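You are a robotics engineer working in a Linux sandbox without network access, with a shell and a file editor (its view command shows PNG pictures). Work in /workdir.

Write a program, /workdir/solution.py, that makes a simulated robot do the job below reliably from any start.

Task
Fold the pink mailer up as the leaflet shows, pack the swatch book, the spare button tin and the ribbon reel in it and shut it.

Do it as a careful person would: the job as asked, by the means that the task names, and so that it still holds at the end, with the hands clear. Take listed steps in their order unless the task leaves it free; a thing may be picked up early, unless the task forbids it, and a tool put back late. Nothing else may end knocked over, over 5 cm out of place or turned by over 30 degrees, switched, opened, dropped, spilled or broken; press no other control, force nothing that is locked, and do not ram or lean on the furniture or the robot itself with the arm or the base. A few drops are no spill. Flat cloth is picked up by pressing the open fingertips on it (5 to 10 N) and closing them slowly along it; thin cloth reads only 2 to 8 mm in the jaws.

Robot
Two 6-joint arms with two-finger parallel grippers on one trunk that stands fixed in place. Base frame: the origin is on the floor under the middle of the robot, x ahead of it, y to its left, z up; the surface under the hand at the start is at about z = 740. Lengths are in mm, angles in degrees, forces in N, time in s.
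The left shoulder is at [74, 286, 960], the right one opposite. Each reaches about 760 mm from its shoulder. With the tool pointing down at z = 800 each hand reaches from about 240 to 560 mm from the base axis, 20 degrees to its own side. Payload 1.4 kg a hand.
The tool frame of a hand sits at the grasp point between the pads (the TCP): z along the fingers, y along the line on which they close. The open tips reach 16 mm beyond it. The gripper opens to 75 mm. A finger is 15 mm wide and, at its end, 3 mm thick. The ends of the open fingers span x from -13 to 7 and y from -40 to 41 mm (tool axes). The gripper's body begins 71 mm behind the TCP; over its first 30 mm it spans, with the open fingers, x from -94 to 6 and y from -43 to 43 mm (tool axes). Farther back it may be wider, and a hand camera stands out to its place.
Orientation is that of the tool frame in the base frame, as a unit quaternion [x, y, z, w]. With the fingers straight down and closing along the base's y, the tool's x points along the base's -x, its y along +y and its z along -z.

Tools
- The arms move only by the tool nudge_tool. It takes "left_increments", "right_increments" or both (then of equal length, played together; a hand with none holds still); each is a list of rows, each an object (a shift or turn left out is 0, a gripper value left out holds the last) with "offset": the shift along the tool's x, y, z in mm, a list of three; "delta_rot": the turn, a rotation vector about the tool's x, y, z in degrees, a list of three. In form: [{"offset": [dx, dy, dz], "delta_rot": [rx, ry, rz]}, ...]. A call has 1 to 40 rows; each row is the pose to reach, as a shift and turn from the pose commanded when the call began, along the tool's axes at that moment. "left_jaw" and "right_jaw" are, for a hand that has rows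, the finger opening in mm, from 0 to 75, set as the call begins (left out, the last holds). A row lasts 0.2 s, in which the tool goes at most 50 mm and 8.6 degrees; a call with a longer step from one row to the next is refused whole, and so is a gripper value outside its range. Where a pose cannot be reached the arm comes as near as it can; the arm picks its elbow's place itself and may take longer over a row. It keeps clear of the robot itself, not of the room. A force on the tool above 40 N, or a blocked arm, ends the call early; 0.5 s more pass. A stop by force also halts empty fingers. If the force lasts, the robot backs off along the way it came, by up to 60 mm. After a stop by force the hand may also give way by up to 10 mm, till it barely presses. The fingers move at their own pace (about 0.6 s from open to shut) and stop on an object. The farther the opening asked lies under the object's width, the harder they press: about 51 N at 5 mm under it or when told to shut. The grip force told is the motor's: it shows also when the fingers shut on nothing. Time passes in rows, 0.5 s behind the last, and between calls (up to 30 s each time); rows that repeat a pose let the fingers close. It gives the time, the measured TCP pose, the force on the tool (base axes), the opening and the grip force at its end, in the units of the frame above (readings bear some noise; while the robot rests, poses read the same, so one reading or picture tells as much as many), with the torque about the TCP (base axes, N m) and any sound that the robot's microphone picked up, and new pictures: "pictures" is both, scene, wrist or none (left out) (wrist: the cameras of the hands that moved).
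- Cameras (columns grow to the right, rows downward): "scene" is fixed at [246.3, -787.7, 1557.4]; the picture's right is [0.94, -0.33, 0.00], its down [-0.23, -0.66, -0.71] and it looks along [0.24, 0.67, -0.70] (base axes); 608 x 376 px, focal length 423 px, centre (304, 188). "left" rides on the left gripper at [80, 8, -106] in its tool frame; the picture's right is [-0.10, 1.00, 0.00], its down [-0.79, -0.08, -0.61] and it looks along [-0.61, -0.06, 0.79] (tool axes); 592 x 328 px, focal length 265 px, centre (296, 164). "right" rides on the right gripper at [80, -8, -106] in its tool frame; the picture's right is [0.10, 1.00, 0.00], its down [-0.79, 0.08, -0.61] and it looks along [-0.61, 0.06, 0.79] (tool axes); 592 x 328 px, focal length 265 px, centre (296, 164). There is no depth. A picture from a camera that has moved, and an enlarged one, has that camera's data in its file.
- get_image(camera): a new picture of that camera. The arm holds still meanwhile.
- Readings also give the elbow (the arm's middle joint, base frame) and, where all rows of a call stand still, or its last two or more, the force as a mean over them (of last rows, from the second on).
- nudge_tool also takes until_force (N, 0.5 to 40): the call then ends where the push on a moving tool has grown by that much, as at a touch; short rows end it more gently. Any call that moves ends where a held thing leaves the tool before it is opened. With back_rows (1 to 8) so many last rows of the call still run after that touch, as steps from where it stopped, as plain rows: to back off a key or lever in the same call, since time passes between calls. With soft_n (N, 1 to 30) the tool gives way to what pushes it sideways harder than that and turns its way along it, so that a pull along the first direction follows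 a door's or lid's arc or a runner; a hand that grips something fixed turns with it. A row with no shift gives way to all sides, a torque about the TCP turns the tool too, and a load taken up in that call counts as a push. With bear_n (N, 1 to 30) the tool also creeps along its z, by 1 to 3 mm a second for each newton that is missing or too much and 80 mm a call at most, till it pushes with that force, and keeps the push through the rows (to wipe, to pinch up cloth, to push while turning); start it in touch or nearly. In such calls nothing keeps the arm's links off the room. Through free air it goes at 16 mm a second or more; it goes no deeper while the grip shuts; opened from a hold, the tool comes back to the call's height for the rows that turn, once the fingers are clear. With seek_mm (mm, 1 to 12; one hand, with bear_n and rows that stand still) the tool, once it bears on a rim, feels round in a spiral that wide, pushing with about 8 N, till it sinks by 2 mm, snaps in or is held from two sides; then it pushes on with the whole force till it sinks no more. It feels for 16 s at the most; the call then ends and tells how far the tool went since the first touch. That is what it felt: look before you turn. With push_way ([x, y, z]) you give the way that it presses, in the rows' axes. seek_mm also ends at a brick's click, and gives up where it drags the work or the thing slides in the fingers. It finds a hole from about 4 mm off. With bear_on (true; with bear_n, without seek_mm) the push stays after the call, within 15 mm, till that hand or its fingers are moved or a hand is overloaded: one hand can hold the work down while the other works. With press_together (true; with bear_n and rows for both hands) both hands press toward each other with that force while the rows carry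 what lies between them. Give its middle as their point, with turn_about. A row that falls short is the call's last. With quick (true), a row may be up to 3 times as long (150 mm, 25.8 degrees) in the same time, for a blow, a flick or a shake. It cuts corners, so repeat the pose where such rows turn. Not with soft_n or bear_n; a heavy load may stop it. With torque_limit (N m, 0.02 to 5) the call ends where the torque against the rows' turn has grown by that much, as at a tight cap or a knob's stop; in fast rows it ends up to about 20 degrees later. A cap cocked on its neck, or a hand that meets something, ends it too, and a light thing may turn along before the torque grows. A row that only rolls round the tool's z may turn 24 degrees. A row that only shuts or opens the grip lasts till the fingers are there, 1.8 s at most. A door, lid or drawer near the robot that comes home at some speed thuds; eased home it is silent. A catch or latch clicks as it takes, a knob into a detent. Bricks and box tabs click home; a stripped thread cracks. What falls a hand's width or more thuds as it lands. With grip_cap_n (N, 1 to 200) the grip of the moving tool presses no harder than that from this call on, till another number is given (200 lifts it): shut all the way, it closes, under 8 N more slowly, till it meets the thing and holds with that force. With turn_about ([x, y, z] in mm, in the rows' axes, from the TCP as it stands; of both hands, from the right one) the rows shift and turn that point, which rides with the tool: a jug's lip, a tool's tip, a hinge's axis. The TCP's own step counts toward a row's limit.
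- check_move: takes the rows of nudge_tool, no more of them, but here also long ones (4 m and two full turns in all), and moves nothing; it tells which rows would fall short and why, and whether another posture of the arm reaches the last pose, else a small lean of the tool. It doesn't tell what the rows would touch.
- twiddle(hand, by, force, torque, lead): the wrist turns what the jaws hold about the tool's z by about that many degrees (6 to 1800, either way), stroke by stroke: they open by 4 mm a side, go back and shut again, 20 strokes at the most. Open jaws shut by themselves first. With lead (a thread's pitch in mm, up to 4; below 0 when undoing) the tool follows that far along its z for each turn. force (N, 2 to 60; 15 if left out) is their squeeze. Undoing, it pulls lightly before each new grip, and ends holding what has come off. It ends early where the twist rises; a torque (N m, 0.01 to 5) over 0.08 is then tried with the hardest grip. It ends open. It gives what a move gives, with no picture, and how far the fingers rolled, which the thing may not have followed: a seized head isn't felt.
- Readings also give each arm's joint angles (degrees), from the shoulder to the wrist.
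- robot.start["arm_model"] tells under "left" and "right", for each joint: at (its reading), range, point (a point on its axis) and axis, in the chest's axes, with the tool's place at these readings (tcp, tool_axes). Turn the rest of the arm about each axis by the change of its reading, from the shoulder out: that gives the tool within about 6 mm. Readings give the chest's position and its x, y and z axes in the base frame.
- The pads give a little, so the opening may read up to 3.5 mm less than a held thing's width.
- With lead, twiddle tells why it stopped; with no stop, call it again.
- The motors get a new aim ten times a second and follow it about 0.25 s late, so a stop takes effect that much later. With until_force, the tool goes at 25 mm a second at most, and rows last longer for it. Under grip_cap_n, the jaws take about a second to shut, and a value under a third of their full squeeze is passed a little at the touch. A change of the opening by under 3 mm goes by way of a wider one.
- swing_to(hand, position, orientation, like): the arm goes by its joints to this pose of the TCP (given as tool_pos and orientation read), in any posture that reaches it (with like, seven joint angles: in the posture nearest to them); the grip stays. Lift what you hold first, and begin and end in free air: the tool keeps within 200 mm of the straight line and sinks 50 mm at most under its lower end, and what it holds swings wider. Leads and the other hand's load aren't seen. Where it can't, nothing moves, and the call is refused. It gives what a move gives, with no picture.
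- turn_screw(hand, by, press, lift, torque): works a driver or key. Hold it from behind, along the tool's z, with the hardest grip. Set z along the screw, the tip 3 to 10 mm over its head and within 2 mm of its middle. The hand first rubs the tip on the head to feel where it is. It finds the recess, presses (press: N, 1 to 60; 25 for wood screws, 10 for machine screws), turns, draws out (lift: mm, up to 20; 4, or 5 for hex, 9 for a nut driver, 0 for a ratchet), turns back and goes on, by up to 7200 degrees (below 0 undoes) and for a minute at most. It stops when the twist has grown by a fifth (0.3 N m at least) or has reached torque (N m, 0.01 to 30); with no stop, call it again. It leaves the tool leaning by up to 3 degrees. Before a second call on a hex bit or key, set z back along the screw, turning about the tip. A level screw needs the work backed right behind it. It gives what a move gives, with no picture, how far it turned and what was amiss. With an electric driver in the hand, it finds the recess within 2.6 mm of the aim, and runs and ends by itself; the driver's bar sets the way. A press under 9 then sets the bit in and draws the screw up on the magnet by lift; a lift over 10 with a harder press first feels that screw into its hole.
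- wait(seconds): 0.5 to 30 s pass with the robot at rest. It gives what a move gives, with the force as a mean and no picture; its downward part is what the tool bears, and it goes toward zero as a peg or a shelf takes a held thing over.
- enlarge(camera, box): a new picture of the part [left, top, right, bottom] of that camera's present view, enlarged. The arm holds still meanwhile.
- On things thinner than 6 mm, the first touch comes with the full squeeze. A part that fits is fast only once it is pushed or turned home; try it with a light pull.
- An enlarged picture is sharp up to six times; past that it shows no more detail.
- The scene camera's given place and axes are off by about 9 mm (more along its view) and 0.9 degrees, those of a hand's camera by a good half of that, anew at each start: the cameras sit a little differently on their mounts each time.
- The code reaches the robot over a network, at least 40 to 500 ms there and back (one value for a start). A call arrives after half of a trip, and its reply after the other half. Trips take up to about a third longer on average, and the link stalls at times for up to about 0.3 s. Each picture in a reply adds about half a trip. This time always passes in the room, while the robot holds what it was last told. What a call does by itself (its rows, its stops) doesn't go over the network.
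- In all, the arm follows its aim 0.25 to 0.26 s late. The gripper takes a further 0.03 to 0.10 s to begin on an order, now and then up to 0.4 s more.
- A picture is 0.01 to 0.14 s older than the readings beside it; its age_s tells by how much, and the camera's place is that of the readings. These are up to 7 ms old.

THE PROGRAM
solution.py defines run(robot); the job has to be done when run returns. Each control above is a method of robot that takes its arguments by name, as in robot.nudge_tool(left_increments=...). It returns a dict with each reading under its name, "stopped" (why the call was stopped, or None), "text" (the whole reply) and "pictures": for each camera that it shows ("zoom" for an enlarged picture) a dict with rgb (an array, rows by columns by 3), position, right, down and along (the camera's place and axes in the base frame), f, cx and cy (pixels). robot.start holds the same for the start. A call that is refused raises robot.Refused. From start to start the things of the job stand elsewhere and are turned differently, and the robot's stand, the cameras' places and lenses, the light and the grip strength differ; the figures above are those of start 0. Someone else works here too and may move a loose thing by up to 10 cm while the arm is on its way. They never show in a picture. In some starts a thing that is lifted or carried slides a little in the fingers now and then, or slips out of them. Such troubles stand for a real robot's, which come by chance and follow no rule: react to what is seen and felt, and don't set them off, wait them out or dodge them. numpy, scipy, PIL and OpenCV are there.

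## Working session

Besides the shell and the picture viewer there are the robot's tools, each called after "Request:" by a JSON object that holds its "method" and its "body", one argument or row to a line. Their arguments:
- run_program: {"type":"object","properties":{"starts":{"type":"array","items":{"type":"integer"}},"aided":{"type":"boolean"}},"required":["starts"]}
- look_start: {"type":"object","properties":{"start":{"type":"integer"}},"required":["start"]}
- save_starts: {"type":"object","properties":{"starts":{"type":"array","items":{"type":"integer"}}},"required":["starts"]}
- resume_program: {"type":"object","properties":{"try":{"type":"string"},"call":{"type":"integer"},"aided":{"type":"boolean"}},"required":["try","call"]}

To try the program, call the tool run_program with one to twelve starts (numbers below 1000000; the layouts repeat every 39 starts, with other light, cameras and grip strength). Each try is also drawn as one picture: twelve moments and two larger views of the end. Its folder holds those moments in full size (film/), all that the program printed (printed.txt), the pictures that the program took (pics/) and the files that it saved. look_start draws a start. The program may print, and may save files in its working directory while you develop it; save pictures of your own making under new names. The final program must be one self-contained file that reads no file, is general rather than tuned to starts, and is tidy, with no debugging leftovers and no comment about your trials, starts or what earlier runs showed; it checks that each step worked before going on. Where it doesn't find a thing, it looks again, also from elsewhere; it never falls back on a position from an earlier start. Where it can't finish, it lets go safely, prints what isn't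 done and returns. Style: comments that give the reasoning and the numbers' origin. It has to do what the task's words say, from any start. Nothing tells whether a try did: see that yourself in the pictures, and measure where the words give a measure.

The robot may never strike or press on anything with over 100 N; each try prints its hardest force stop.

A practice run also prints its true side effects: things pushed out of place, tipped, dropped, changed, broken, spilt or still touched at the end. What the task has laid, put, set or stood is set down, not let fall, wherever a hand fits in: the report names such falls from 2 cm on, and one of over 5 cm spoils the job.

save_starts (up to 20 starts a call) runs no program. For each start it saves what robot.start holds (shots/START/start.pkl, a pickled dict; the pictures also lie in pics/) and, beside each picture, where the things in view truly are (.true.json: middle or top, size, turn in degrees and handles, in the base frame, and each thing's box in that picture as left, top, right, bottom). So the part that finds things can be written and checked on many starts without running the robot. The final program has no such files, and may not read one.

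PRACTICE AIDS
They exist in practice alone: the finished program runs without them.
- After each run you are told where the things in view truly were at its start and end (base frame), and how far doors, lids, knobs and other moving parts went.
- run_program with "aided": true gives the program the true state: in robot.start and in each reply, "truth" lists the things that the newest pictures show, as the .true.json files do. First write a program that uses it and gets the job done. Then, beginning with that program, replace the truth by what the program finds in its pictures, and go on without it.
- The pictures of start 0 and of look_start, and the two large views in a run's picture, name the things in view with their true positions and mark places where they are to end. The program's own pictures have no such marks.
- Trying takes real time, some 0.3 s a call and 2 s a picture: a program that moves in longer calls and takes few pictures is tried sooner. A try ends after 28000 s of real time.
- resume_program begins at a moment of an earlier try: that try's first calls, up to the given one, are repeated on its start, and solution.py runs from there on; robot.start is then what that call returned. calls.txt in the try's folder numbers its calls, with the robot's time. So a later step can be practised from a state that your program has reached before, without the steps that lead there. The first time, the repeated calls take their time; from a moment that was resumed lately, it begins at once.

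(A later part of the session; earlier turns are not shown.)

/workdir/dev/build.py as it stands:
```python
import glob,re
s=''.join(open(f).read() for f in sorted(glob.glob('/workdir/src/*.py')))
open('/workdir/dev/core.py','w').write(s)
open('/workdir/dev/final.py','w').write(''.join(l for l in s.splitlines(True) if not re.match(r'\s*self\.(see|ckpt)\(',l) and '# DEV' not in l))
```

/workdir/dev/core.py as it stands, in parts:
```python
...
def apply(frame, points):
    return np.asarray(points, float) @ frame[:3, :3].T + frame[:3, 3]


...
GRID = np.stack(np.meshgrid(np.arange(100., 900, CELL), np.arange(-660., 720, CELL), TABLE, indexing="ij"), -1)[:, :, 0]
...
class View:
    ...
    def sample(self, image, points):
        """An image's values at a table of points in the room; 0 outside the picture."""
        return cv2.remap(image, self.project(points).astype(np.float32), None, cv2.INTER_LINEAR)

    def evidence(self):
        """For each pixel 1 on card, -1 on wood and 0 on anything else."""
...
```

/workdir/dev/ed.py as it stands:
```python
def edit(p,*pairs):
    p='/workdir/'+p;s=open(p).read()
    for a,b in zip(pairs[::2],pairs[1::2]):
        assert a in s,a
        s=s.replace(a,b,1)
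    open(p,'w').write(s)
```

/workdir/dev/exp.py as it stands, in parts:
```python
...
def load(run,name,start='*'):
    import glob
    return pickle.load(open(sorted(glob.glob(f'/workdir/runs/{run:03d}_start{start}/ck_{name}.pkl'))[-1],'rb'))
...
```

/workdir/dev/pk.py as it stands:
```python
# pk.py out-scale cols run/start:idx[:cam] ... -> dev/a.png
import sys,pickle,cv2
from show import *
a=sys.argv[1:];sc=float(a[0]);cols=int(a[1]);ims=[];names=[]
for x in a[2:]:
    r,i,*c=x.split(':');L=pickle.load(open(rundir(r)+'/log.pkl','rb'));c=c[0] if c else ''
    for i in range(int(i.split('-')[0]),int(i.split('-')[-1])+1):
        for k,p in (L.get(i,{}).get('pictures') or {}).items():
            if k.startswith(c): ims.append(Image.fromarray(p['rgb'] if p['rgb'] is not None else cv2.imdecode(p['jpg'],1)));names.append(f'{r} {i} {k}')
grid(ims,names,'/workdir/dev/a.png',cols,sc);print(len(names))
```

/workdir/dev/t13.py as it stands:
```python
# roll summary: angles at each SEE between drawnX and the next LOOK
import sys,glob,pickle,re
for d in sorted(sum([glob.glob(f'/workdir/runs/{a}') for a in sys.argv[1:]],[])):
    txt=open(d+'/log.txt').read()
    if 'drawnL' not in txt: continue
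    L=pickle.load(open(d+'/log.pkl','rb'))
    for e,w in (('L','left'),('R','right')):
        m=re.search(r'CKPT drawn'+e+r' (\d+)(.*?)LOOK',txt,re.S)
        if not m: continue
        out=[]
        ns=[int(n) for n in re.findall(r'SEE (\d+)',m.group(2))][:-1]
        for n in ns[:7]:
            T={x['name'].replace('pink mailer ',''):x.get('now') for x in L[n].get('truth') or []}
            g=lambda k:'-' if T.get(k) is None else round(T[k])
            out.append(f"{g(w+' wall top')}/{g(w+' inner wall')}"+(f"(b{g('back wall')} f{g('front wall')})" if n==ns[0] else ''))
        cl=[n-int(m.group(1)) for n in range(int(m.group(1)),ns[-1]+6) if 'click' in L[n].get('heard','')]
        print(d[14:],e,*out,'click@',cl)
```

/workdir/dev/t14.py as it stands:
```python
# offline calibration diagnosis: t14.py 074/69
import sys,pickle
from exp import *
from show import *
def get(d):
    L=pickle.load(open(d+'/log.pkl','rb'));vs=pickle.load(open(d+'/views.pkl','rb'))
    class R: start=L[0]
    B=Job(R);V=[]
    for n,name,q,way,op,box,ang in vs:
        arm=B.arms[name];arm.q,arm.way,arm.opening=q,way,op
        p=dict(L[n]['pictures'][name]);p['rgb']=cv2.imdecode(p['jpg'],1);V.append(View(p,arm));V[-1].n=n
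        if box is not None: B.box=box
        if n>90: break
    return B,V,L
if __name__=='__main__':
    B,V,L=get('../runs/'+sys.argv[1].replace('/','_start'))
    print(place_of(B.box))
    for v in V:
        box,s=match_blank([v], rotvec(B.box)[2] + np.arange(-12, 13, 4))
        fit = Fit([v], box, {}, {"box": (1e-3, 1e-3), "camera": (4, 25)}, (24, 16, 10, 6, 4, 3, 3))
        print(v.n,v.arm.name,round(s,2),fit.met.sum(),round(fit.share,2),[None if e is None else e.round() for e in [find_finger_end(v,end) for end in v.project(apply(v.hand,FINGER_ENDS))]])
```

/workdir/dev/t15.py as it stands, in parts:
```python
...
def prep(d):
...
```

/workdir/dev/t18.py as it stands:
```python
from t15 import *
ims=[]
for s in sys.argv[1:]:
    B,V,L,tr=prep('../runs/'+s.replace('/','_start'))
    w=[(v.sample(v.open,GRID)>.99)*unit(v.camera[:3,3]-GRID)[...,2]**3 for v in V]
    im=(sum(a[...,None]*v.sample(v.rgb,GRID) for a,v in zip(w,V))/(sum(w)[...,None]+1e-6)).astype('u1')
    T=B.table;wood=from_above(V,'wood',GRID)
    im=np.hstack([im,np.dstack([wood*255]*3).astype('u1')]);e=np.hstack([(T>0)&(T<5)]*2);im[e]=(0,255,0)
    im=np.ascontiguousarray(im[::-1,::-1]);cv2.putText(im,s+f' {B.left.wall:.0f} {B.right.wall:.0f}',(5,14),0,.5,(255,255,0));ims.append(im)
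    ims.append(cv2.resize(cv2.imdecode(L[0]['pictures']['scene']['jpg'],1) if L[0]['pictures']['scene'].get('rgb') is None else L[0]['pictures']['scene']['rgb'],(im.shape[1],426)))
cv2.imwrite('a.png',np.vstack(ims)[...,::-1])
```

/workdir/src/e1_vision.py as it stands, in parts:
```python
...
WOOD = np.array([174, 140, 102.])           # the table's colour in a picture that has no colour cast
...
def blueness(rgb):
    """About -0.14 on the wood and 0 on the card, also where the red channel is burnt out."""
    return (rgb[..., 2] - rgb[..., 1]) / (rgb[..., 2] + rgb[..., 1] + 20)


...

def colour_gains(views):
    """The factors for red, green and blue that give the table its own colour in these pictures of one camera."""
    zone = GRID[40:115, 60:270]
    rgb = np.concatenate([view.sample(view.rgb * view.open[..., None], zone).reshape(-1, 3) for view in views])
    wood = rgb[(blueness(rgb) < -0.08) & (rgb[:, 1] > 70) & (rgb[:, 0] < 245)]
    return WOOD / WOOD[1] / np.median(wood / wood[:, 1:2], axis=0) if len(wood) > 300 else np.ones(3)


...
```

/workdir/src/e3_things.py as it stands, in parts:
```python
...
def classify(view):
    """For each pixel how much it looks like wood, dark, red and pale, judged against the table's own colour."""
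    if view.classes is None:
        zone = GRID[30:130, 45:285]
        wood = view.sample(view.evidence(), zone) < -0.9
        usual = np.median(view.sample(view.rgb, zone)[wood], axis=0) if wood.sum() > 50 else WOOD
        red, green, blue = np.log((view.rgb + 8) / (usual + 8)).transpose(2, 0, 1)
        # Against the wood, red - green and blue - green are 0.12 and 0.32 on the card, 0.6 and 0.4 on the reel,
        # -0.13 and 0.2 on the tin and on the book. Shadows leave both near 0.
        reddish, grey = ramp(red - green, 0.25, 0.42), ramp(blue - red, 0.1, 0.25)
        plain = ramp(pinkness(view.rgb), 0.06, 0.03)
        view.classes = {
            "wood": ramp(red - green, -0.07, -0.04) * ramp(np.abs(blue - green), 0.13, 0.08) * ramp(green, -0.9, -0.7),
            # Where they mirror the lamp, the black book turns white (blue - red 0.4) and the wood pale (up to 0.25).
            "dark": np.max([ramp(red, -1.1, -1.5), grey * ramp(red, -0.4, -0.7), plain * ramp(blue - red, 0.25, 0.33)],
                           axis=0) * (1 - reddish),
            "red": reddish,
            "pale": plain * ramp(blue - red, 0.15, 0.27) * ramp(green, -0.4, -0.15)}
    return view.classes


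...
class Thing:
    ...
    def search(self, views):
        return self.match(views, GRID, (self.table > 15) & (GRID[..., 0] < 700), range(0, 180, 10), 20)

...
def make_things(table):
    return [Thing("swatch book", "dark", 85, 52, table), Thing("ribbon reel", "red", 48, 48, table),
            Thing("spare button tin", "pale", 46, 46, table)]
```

```bash
cd /workdir; sed -n '/gauge/,/CKPT start/p' runs/077_start83/log.txt | cut -c1-170; python3 dev/t13.py '077_*'; for d in runs/077_*; do echo $d $(grep LOOK $d/log.txt | grep -o "{'back': ([0-9]*, [0-9A-Za-z]*)}" | tr -d "{}'" | tr '\n' ' ') $(grep -c AGAIN $d/log.txt) $(grep -c FORCED $d/log.txt) $(grep forced $d/log.txt); done
```

```text
gauge [-7.2  3.4] 0.41
misfit 37 0.73
   take swatch book [341.3 377.9  20. ]
[79] l -165,255,71 off -1,-2,-1 F -0.0,0.2,1.3 o75 
[81] l -164,256,25 off -1,-2,-1 F -0.1,0.1,1.5 o75 
[83] l -165,256,2 off -1,-2,0 F -0.0,0.1,0.5 o72 
[84] l -165,256,2 off -1,-2,0 F -0.0,0.1,0.6 o51 
[85] l -163,257,23 off 0,-1,-2 F -0.2,0.0,1.7 o51 
   took [341.6 378.5  20. ] true [342.7 378.6  20.4] lean 0
[86] l -231,391,26 off -1,2,0 F 0.3,-0.3,-0.0 o51 
[87] l -232,389,2 off -1,-0,1 F 0.3,-0.2,0.1 o51 
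[88] l -231,389,3 off -1,-1,1 F 0.3,-0.0,-0.4 o70 
[89] l -231,390,66 off -1,-0,-2 F 0.3,-0.1,0.8 o70 
[90] l -180,278,188 off -1,1,-1 F 0.1,0.0,0.8 o70 
   take ribbon reel [ 506.8 -212.2    0. ]
[91] r 108,-294,74 off 0,-2,3 F 0.1,0.2,-0.9 o75 
[93] r 109,-295,26 off 1,-1,1 F -0.2,0.1,-0.1 o75 
[95] r 109,-293,4 off -0,1,2 F 0.2,0.1,-0.8 o68 
[96] r 108,-293,2 off -0,1,0 F -0.1,-0.1,0.2 o47 
[97] r 107,-294,19 off -2,0,-6 F 0.3,-0.0,1.4 o47 
   took [ 507.4 -214.1    0. ] true [ 504.  -215.2   72.4] lean 0
[98] r -32,-548,23 off 2,2,-3 F 0.1,-0.1,0.6 o47 
[99] r -36,-549,1 off -2,1,-0 F 0.1,0.1,0.8 o47 
[100] r -37,-549,1 off -3,2,-1 F 0.2,0.1,0.9 o66  thud, thud
[101] r -32,-550,68 off 2,0,-1 F 0.1,0.0,-0.4 o66 
[102] r -33,-511,187 off -1,-2,-2 F -0.0,0.4,1.6 o66 
   take spare button tin [ 575.1 -142.3    0. ]
[103] r 148,-208,78 off 1,2,4 F 0.4,-0.1,-1.3 o75 
[105] r 158,-208,30 off -1,4,2 F 1.5,0.3,-1.8 o75 
[107] r 164,-210,7 off -0,2,3 F 0.5,0.1,-1.2 o66 
[108] r 164,-210,5 off -1,2,1 F 0.1,-0.1,-0.1 o44 
[109] r 161,-213,18 off -3,-1,-10 F -0.1,0.0,2.1 o44 
   took [ 577.1 -143.8    0. ] true [ 575.5 -144.7  104.4] lean 24
[110] r -51,-466,26 off -1,2,-2 F -0.9,0.1,2.3 o44 
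[111] r -52,-467,2 off -3,1,-2 F -0.1,0.1,1.7 o44 
[112] r -53,-467,2 off -4,1,-2 F -0.1,0.0,2.0 o64  thud, thud
[113] r -49,-467,69 off 0,1,1 F 0.4,-0.2,-1.4 o64 
[114] r -32,-507,188 off -0,2,-0 F 0.1,-0.3,-0.7 o64 
CKPT start 114
077_start100 L 92/12(b- f90) 70/110 81/99 click@ [24]
077_start100 R 92/13(b- f91) 80/100 click@ [21]
077_start108 L 92/12(b86 f90) 69/109 69/109 70/110 80/100 click@ [26]
077_start108 R 91/13(b- f91) 69/110 69/110 76/104 80/100 click@ [26]
077_start113 L 93/12(b88 f91) 69/110 82/99 click@ [21]
077_start113 R 91/13(b- f90) 69/109 69/109 69/111 80/100 click@ [26]
077_start78 L 92/12(b87 f90) click@ []
077_start78 R 89/13(b- f91) 70/110 83/98 click@ [18]
077_start80 L 92/12(b86 f90) 69/110 69/110 69/111 80/100 click@ [32]
077_start80 R 91/14(b- f90) 74/106 83/97 click@ [18]
077_start81 L 92/13(b88 f90) 74/106 81/99 click@ [21]
077_start81 R 92/12(b- f90) click@ []
077_start82 L 93/12(b86 f90) 77/103 82/99 click@ [18]
077_start82 R 92/13(b- f91) 69/110 69/110 75/105 80/100 click@ [29]
077_start83 L 93/13(b87 f90) 71/110 81/99 click@ [21]
077_start83 R 91/11(b- f90) 83/97 click@ [19]
077_start84 L 93/12(b87 f90) 71/109 83/97 click@ [18]
077_start84 R 91/13(b- f91) 69/110 82/98 click@ [21]
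077_start85 L 91/12(b85 f90) 71/109 81/99 click@ [21]
077_start85 R 90/13(b- f91) 77/102 82/98 click@ [21]
077_start87 L 93/12(b90 f90) 69/110 69/110 70/110 80/100 click@ [29]
077_start87 R 92/12(b- f90) 81/100 click@ [16]
077_start94 L 93/12(b- f90) 83/98 click@ [15]
077_start94 R 91/14(b- f90) 71/109 81/99 click@ [21]
runs/077_start100 back: (56, 56) back: (89, 88) back: (88, 89) 0 0 forced []
runs/077_start108 back: (57, 57) back: (92, 90) back: (86, 86) 0 0 forced []
runs/077_start113 back: (58, 57) back: (93, 90) back: (88, 88) 0 0 forced []
runs/077_start78 back: (60, 59) back: (94, 91) back: (87, 88) 0 1 forced ['left']
runs/077_start80 back: (56, 56) back: (88, 86) back: (86, 86) 0 0 forced []
runs/077_start81 back: (60, 59) back: (91, 89) back: (87, 88) 1 1 forced ['right']
runs/077_start82 back: (57, 57) back: (91, 88) back: (86, 87) 4 0 forced []
runs/077_start83 back: (57, 56) back: (88, 86) back: (87, 87) 1 0 forced []
runs/077_start84 back: (56, 56) back: (91, 89) back: (87, 88) 0 0 forced []
runs/077_start85 back: (57, 57) back: (89, 87) back: (85, 85) 0 0 forced []
runs/077_start87 back: (57, 56) back: (39, 145) back: (92, 89) back: (90, 90) 1 0 forced []
runs/077_start94 back: (57, 56) back: (38, 146) back: (40, 146) back: (92, 90) back: (88, 88) 0 0 forced []
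```

```bash
cd /workdir/dev; python3 t18.py 077/83; sed -n '/CKPT A/,/CKPT back/p' ../runs/077_start94/log.txt | sed -n '24,80p' | cut -c1-190
```

```text
[149] l -3,230,213 off -3,1,-1 F 0.1,0.0,0.6 o0 
[150] l -0,7,51 off -0,-13,11 F 0.9,-0.4,-6.0 o0 
[151] l -1,-3,40 off 0,-12,10 F 1.0,-3.5,-13.1 o0 
[152] l -1,-6,35 off 2,-16,6 F 1.3,-1.3,-14.2 o0 
[153] l -1,-5,31 off 3,-16,3 F 1.2,1.8,-13.6 o0 
[154] l 1,10,27 off 5,-1,-1 F 0.6,2.6,-10.9 o0 
   SEE 155: box 404 100 741 -12.0 0 LbackE=-54 back=153 lid=-4 tuck=-2 RbackE=-54
[156] l -1,151,91 off -1,-0,2 F 0.9,-0.3,-0.4 o0 
[157] l -144,275,226 off -1,0,-3 F 0.0,-0.2,0.4 o75 
   SEE 160: box 404 100 742 -12.0 0 LbackE=-33 back=146 lid=5 tuck=1
   LOOK left [397.1  97.  -12.5] prior off [ 2.2 -0.6] err [-0.2 -0.1] -0.2 met 400 0.56 {'back': (38, 146)}
[161] l -1,291,145 off -1,0,0 F -0.3,0.0,0.3 o0 
[162] l -5,12,37 off -5,-8,-3 F 0.1,0.2,0.3 o0 
[163] l -6,6,29 off -4,-3,-0 F 0.2,-3.9,-9.0 o0 
[164] l -6,5,29 off -5,-4,-1 F 0.9,-3.3,-8.6 o0 
[165] l -6,5,29 off -5,-4,-1 F 1.6,-2.7,-8.6 o0 
[166] l -5,6,29 off -5,-3,-1 F 2.2,-2.0,-8.6 o0 
   SEE 167: box 404 100 741 -12.0 0 LbackE=-51 back=152 lid=-3 tuck=-1 RbackE=-51
[168] l -1,149,88 off -1,-2,-2 F -0.0,0.9,1.2 o0 
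[169] l -142,276,227 off -1,0,-1 F 0.7,-0.5,-0.6 o75 
   SEE 172: box 404 100 742 -12.0 0 LbackE=-34 back=146 lid=5 tuck=1
   LOOK left [397.1  97.  -12.5] prior off [-0.2 -0.1] err [3.4 3.6] -1.1 met 342 0.57 {'back': (40, 146)}
[173] l -2,287,152 off -2,1,-0 F -0.1,-0.3,0.1 o0 
[174] l -7,14,36 off -7,-6,-4 F 0.1,-0.1,-0.2 o0 
[175] l -8,7,28 off -6,-2,-2 F 0.2,-3.9,-8.0 o0 
[176] l -8,6,27 off -7,-3,-2 F 1.0,-3.4,-7.7 o0 
[177] l -8,5,28 off -8,-3,-2 F 1.8,-2.7,-7.3 o0 
[178] l -7,6,28 off -7,-3,-2 F 2.6,-2.1,-6.7 o0 
   SEE 179: box 404 100 741 -12.0 0 LbackE=-47 back=151 lid=-2 tuck=-1 RbackE=-47
[180] l 1,151,88 off 1,-1,-1 F 0.2,0.2,0.2 o0 
[181] l -148,273,228 off 1,-0,-1 F -0.7,0.5,1.2 o75 
   SEE 184: box 404 100 742 -12.0 0 LbackE=-29 back=90 lid=1 RbackE=-29
   LOOK left [397.1  97.  -12.5] prior off [3.4 3.6] err [1.9 1.3] -0.1 met 328 0.77 {'back': (92, 90)}
[185] r -3,-53,6 off 2,1,-1 F -0.4,0.0,-0.6 o0 
[186] r -6,-56,17 off -1,-1,-2 F -0.4,0.4,-0.9 o0 
CKPT back 186
```

View /workdir/dev/a.png

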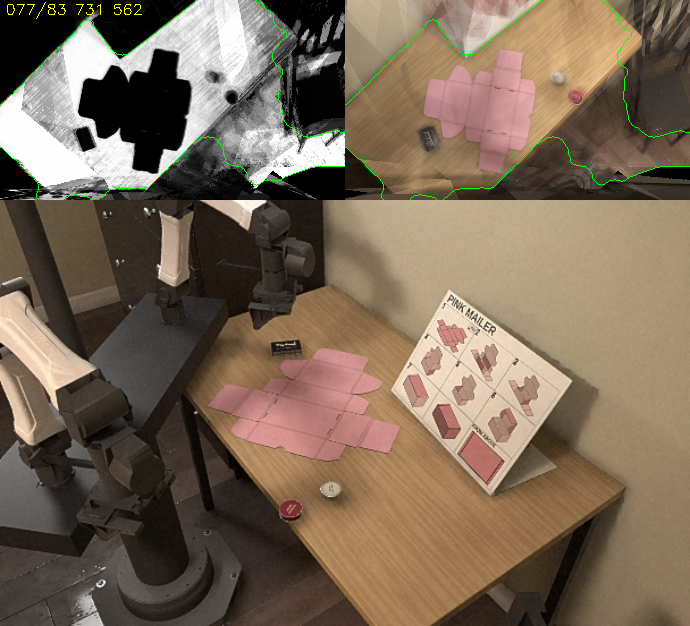

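```bash
cd /workdir/dev; grep -n "SEE.*back=1[45]" ../runs/077_start87/log.txt; python3 pk.py 1 2 077/94:155 077/94:160 077/94:158 077/94:179
```

```text
151:   SEE 192: box 424 129 741 -11.0 0 RbackE=-56 LbackE=-56 back=154 lid=-6 tuck=-4
154:   SEE 197: box 424 129 742 -11.0 0 RbackE=-32 LbackE=-32 back=145 lid=4 tuck=1
162:   SEE 204: box 424 129 741 -11.0 0 RbackE=-45 LbackE=-45 back=150 lid=-2 tuck=-1
4
```

View /workdir/dev/a.png

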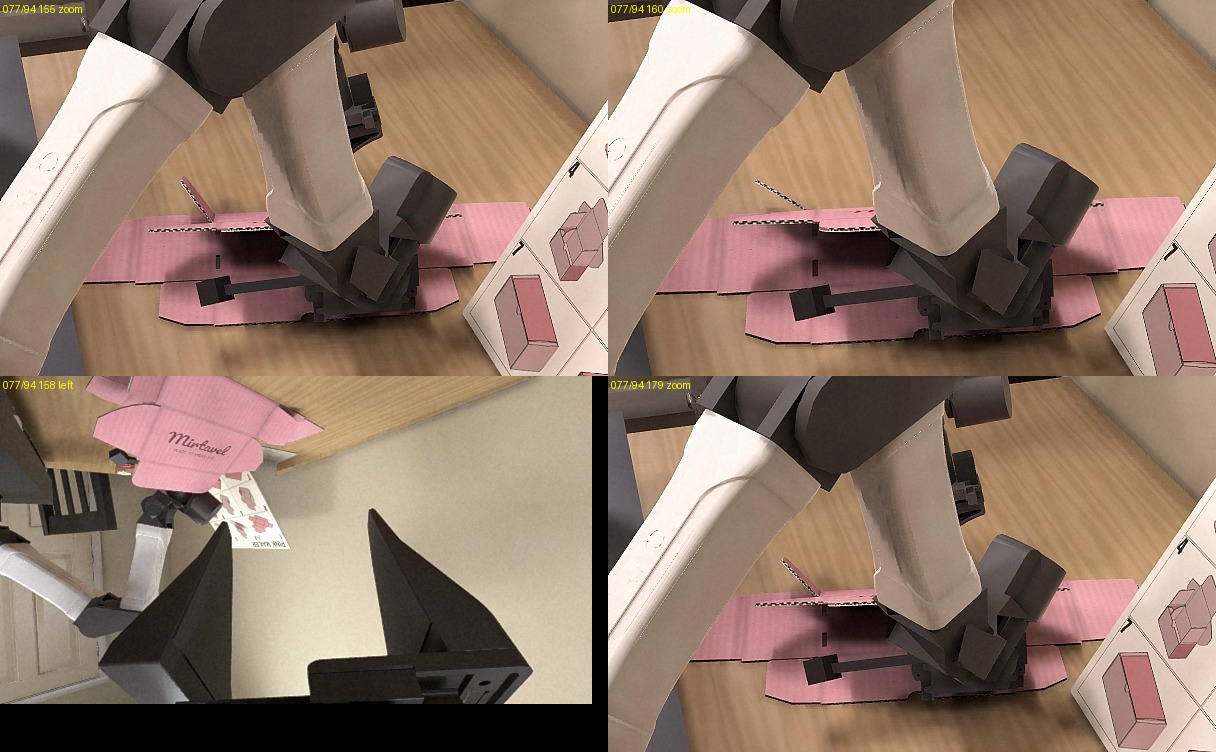

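```bash
cd /workdir/dev; cat > t20.py <<'EOF'
from t15 import *
import core
B,V,L,tr=prep('../runs/'+sys.argv[1].replace('/','_start'))
print(B.left.gains*100,B.right.gains*100)
T=pickle.load(open(f'/tmp/tab_{int(sys.argv[1][4:])%39}.pkl','rb'))[0]
for v in V:
    zone = GRID[30:130, 45:285];wood = v.sample(v.evidence(), zone) < -0.9;rgb=v.sample(v.rgb, zone);ok=v.sample(v.open,zone)>.99;t=T[30:130,45:285]
    m=lambda k:np.median(rgb[k],axis=0).round() if k.sum()>20 else None
    print(v.arm.name,wood.sum(),'usual',m(wood),'table',m(wood&(t>10)),(wood&(t>10)).sum(),'floor',m(ok&(t<-20)&(zone[...,0]<450)),(wood&(t<-20)).sum())
EOF
python3 t20.py 077/83; ls /tmp/tab_5.pkl
```

```text
[ 99.5 100.  103.8] [100.9 100.  100.4]
left 5039 usual [120.  95.  68.] table [122.  97.  69.] 4685 floor [67. 55. 45.] 147
right 6240 usual [115.  90.  71.] table [219. 179. 128.] 2020 floor [81. 63. 50.] 3761
left 4410 usual [137. 110.  80.] table [138. 110.  80.] 4315 floor [79. 61. 50.] 40
left 3003 usual [130. 103.  74.] table [136. 109.  79.] 2479 floor [71. 54. 42.] 309
left 2810 usual [158. 126.  91.] table [158. 126.  91.] 2810 floor None 0
left 2536 usual [146. 117.  85.] table [146. 117.  85.] 2536 floor None 0
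left 4863 usual [145. 118.  85.] table [145. 118.  85.] 4863 floor None 0
left 6542 usual [87. 69. 55.] table [151. 123.  91.] 3195 floor [72. 55. 44.] 3017
right 5837 usual [116.  90.  71.] table [223. 180. 130.] 2477 floor [75. 59. 48.] 2730
right 3688 usual [214. 173. 122.] table [227. 186. 134.] 2334 floor [88. 72. 60.] 789
right 5065 usual [152. 122.  97.] table [247. 203. 146.] 2371 floor [101.  79.  64.] 2280
right 4982 usual [195. 154. 106.] table [222. 180. 128.] 2655 floor [72. 57. 45.] 1773
right 6231 usual [115.  90.  71.] table [216. 175. 125.] 2120 floor [78. 60. 48.] 3599
right 7406 usual [157. 127.  94.] table [225. 184. 133.] 3527 floor [81. 63. 50.] 3279
left 4174 usual [137. 110.  80.] table [147. 117.  84.] 2800 floor [72. 65. 55.] 966
left 4224 usual [137. 110.  79.] table [138. 110.  79.] 4155 floor [62. 48. 37.] 18
left 6140 usual [88. 76. 60.] table [144. 114.  83.] 2795 floor [69. 53. 42.] 2759
left 3776 usual [152. 127.  92.] table [161. 129.  90.] 3047 floor [48. 42. 37.] 671
left 4636 usual [141. 112.  81.] table [142. 113.  81.] 4459 floor [69. 55. 44.] 31
left 3543 usual [96. 77. 59.] table [149. 120.  90.] 1859 floor [73. 55. 44.] 1313
left 3066 usual [126.  99.  70.] table [128. 101.  72.] 2815 floor None 245
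left 4726 usual [139. 112.  82.] table [142. 113.  81.] 3073 floor [73. 55. 43.] 1182
left 2908 usual [146. 118.  84.] table [146. 118.  84.] 2908 floor None 0
left 3460 usual [149. 119.  86.] table [149. 119.  85.] 3374 floor None 0
left 2921 usual [142. 114.  81.] table [142. 114.  81.] 2921 floor None 0
left 5830 usual [83. 71. 56.] table [141. 113.  83.] 2632 floor [68. 61. 48.] 2794
right 2181 usual [189. 154. 109.] table [198. 161. 114.] 1844 floor [88. 65. 50.] 302
right 5157 usual [232. 190. 136.] table [238. 196. 142.] 3847 floor [94. 73. 54.] 700
right 2520 usual [179. 147. 104.] table [179. 147. 104.] 2520 floor None 0
right 5438 usual [205. 168. 121.] table [217. 178. 130.] 4227 floor [68. 52. 41.] 976
right 5551 usual [161. 131.  92.] table [163. 133.  93.] 5177 floor [62. 47. 36.] 142
right 4226 usual [204. 165. 116.] table [205. 166. 117.] 3976 floor [50. 39. 28.] 24
right 6507 usual [218. 178. 129.] table [232. 191. 138.] 5017 floor [74. 58. 47.] 1101
right 1745 usual [158. 128.  91.] table [158. 128.  91.] 1745 floor None 0
right 4949 usual [190. 154. 108.] table [192. 155. 110.] 4535 floor [50. 40. 29.] 104
right 3622 usual [207. 169. 121.] table [209. 170. 121.] 3423 floor [71. 59. 50.] 63
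right 1729 usual [195. 159. 114.] table [195. 159. 114.] 1729 floor None 0
right 4732 usual [138. 111.  89.] table [221. 181. 131.] 2187 floor [85. 66. 52.] 2032
/tmp/tab_5.pkl
```

```bash
cd /workdir; cat > /tmp/e.py <<'EOF'
import sys;sys.path.insert(0,'/workdir/dev')
from ed import edit
edit('src/e3_things.py','''        wood = view.sample(view.evidence(), zone) < -0.9
        usual = np.median(view.sample(view.rgb, zone)[wood], axis=0) if wood.sum() > 50 else WOOD
''','''        usual = table_colour(view.sample(view.rgb, zone)[view.sample(view.evidence(), zone) < -0.9])
''')
edit('src/e1_vision.py','''def colour_gains(views):''','''def table_colour(wood):
    """The usual colour among these pixels of wood. The darker ones are shadow, or a wooden floor."""
    if len(wood) < 50:
        return WOOD
    return np.median(wood[wood[:, 1] > 0.65 * np.percentile(wood[:, 1], 90)], axis=0)


def colour_gains(views):''','''    wood = rgb[(blueness(rgb) < -0.08) & (rgb[:, 1] > 70) & (rgb[:, 0] < 245)]
    return WOOD / WOOD[1] / np.median(wood / wood[:, 1:2], axis=0) if len(wood) > 300 else np.ones(3)
''','''    usual = table_colour(rgb[(blueness(rgb) < -0.08) & (rgb[:, 1] > 70) & (rgb[:, 0] < 245)])
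    return WOOD / WOOD[1] * usual[1] / usual
''')
EOF
python3 /tmp/e.py; python3 dev/build.py; cd dev; cat > t21.py <<'EOF'
# cache calibrated views of stored runs
from t15 import *
import os
def two(d):
    try: B,V,L,tr=prep(d)
    except Exception as e: return d+str(e)
    B.robot=None
    for k in ('pic','survey','tour','sight_all','park'): delattr(B,k)
    pickle.dump((B,V,tr),open(f'/tmp/cal_{d[8:]}.pkl','wb'))
    out=d[8:]+f' {B.cs} x{B.extra} wall {B.left.wall:.0f} {B.right.wall:.0f}'
    for t in make_things(B.table):
        P=apply(B.G,tr[t.name]['centre']);p,s=t.search(V);out+=f' | {s:.2f} {np.hypot(*(p[:2,3]-P[:2])):.0f}'
    return out
if __name__=='__main__':
    with mp.Pool(2) as p: print('\n'.join(p.map(two,sorted(sum([glob.glob('../runs/'+a) for a in sys.argv[1:]],[])),1)))
EOF
time timeout 575 python3 t21.py '07[2347]_*'
```

```text
072_start1 [(19, 0), (19, 14), (19, 19)] x0 wall 583 710 | 0.78 4 | 0.52 4 | 0.87 5
072_start12 [(18, 0), (18, 13), (19, 15)] x0 wall 731 548 | 0.80 5 | 0.67 5 | 0.86 4
072_start14 [(17, 0), (17, 11), (17, 18)] x0 wall 587 706 | 0.85 4 | 0.67 1 | 0.87 3
072_start17 [(18, 0), (18, 15), (18, 16)] x0 wall 687 606 | 0.80 4 | 0.64 7 | 0.80 4
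072_start19 [(16, 0), (16, 11), (18, 13)] x0 wall 643 654 | 0.80 1 | 0.54 8 | 0.86 5
072_start21 [(17, 0), (17, 19), (18, 19)] x0 wall 535 762 | 0.79 4 | 0.58 5 | 0.87 3
072_start28 [(16, 0), (16, 17), (16, 17)] x0 wall 495 790 | 0.83 3 | 0.74 4 | 0.86 2
072_start32 [(18, 0), (18, 9), (19, 11)] x0 wall 731 554 | 0.80 4 | 0.67 3 | 0.77 6
072_start35 [(19, 0), (19, 7), (19, 8), (19, 8), (19, 8)] x2 wall 683 610 | 0.64 4 | 0.57 5 | 0.85 3
072_start38 [(15, 0), (15, 17), (16, 17)] x0 wall 683 610 | 0.72 2 | 0.56 6 | 0.87 5
072_start5 [(18, 0), (18, 8), (19, 8), (19, 8), (19, 8)] x2 wall 731 540 | 0.82 3 | 0.56 5 | 0.70 8
072_start8 [(17, 0), (17, 8), (17, 10)] x0 wall 687 602 | 0.75 4 | 0.67 11 | 0.82 7
073_start23 [(18, 0), (18, 15), (19, 16)] x0 wall 695 602 | 0.76 3 | 0.56 4 | 0.84 5
073_start24 [(14, 0), (14, 18), (16, 18)] x0 wall 639 650 | 0.81 4 | 0.58 5 | 0.87 4
073_start27 [(17, 0), (17, 19), (18, 19)] x0 wall 539 754 | 0.85 4 | 0.64 5 | 0.85 2
073_start28 [(16, 0), (16, 17), (16, 18)] x0 wall 495 790 | 0.83 4 | 0.73 3 | 0.86 2
073_start30 [(18, 0), (18, 5), (18, 14)] x0 wall 535 758 | 0.78 3 | 0.57 7 | 0.85 4
073_start31 [(18, 0), (18, 17), (18, 17)] x0 wall 731 554 | 0.73 4 | 0.66 4 | 0.86 5
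073_start34 [(15, 0), (15, 16), (16, 16)] x0 wall 687 606 | 0.81 6 | 0.54 3 | 0.84 2
073_start37 [(16, 0), (16, 19), (17, 19)] x0 wall 587 706 | 0.82 4 | 0.62 6 | 0.80 3
074_start40 [(19, 0), (19, 15), (19, 19)] x0 wall 587 708 | 0.76 3 | 0.62 4 | 0.81 4
074_start44 [(15, 0), (15, 16), (19, 16)] x0 wall 731 540 | 0.78 3 | 0.60 6 | 0.83 5
074_start47 [(18, 0), (18, 7), (18, 9), (18, 9), (18, 9)] x2 wall 687 606 | 0.78 3 | 0.52 10 | 0.87 6
074_start53 [(15, 0), (15, 12), (17, 17)] x0 wall 587 706 | 0.85 4 | 0.60 2 | 0.86 3
074_start56 [(14, 0), (14, 16), (14, 17)] x0 wall 687 606 | 0.79 3 | 0.65 5 | 0.85 2
074_start58 [(16, 0), (16, 13), (17, 13)] x0 wall 643 654 | 0.72 2 | 0.57 8 | 0.89 5
074_start66 [(15, 0), (15, 16), (15, 19)] x0 wall 539 750 | 0.81 4 | 0.73 4 | 0.84 2
074_start67 [(18, 0), (18, 18), (18, 18)] x0 wall 495 790 | 0.84 5 | 0.69 3 | 0.85 2
074_start69 [(18, 0), (18, 4), (18, 14), (18, 14)] x0 wall 535 758 | 0.77 4 | 0.61 6 | 0.85 4
074_start73 [(17, 0), (17, 18), (17, 18)] x0 wall 683 602 | 0.83 6 | 0.58 3 | 0.84 3
074_start74 [(16, 0), (16, 13), (17, 14)] x0 wall 687 606 | 0.65 4 | 0.52 5 | 0.81 4
074_start76 [(19, 0), (19, 18), (19, 18)] x0 wall 587 706 | 0.81 5 | 0.61 6 | 0.82 5
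077_start100 [(17, 0), (17, 11), (18, 15)] x0 wall 591 706 | 0.83 3 | 0.58 6 | 0.85 5
077_start108 [(18, 0), (18, 6), (18, 14)] x0 wall 535 758 | 0.79 2 | 0.61 5 | 0.89 4
077_start113 [(18, 0), (18, 13), (19, 14)] x0 wall 687 606 | 0.64 4 | 0.62 4 | 0.83 3
077_start78 [(10, 0), (10, 17), (10, 17)] x0 wall 591 702 | 0.75 5 | 0.76 6 | 0.81 3
077_start80 [(17, 0), (17, 16), (19, 16)] x0 wall 687 602 | 0.80 3 | 0.53 7 | 0.86 3
077_start81 [(12, 0), (12, 17), (12, 17)] x0 wall 687 602 | 0.86 4 | 0.65 5 | 0.80 4
077_start82 [(15, 0), (15, 18), (18, 18)] x0 wall 551 746 | 0.87 5 | 0.51 1 | 0.85 6
077_start83 [(15, 0), (15, 12), (18, 12)] x0 wall 731 540 | 0.81 3 | 0.63 5 | 0.82 6
077_start84 [(17, 0), (17, 18), (18, 19)] x0 wall 543 754 | 0.79 4 | 0.65 5 | 0.85 4
077_start85 [(12, 0), (12, 14), (18, 14)] x0 wall 731 554 | 0.75 5 | 0.65 8 | 0.81 5
077_start87 [(14, 0), (14, 13), (15, 16)] x0 wall 631 662 | 0.77 3 | 0.66 2 | 0.87 3
077_start94 [(19, 0), (19, 5), (19, 9), (19, 9), (19, 9)] x2 wall 635 662 | 0.87 5 | 0.61 3 | 0.84 4
real	4m34.356s
user	8m45.979s
sys	0m4.564s
```

```bash
cd /workdir; wc -l src/*.py; cat solution.py; cat dev/build.py; ls runs | tail -15
```

```text
    85 src/a_geom.py
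   196 src/b_arm.py
   151 src/c_motion.py
    62 src/d_blank.py
   261 src/e1_vision.py
   193 src/e2_calibrate.py
   127 src/e3_things.py
    87 src/e4_look.py
   603 src/f_ops.py
   262 src/g_items.py
   172 src/h_push.py
    45 src/i_job.py
  2244 total
import sys,time,os
sys.path.insert(0,'/workdir/dev')
from exp import *
def go(B):
    forced={-66:['left'],-28:['right']}.get(round(B.robot.truth.get('',{}).get('yaw',0)),[]);say('forced',forced)
    plain=DB.roll_down
    def roll_down(s,arm):
        if arm.name not in forced: return plain(s,arm)
        forced.remove(arm.name);say('FORCED')
        s.move(arm, s.astride(arm, 99, 56, 68, 3), step=6)
        for jaw, z in ((56, 43), (46, 31), (37, 24), (28,19), (18,19)): s.move(arm, s.astride(arm, 95, z, jaw, 2), jaw=jaw, step=6)
    DB.roll_down=roll_down
    B.work()
run=main(go,None)
import glob,re
s=''.join(open(f).read() for f in sorted(glob.glob('/workdir/src/*.py')))
open('/workdir/dev/core.py','w').write(s)
open('/workdir/dev/final.py','w').write(''.join(l for l in s.splitlines(True) if not re.match(r'\s*self\.(see|ckpt)\(',l) and '# DEV' not in l))
074_start74
074_start76
076_start74
077_start100
077_start108
077_start113
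077_start78
077_start80
077_start81
077_start82
077_start83
077_start84
077_start85
077_start87
077_start94
```

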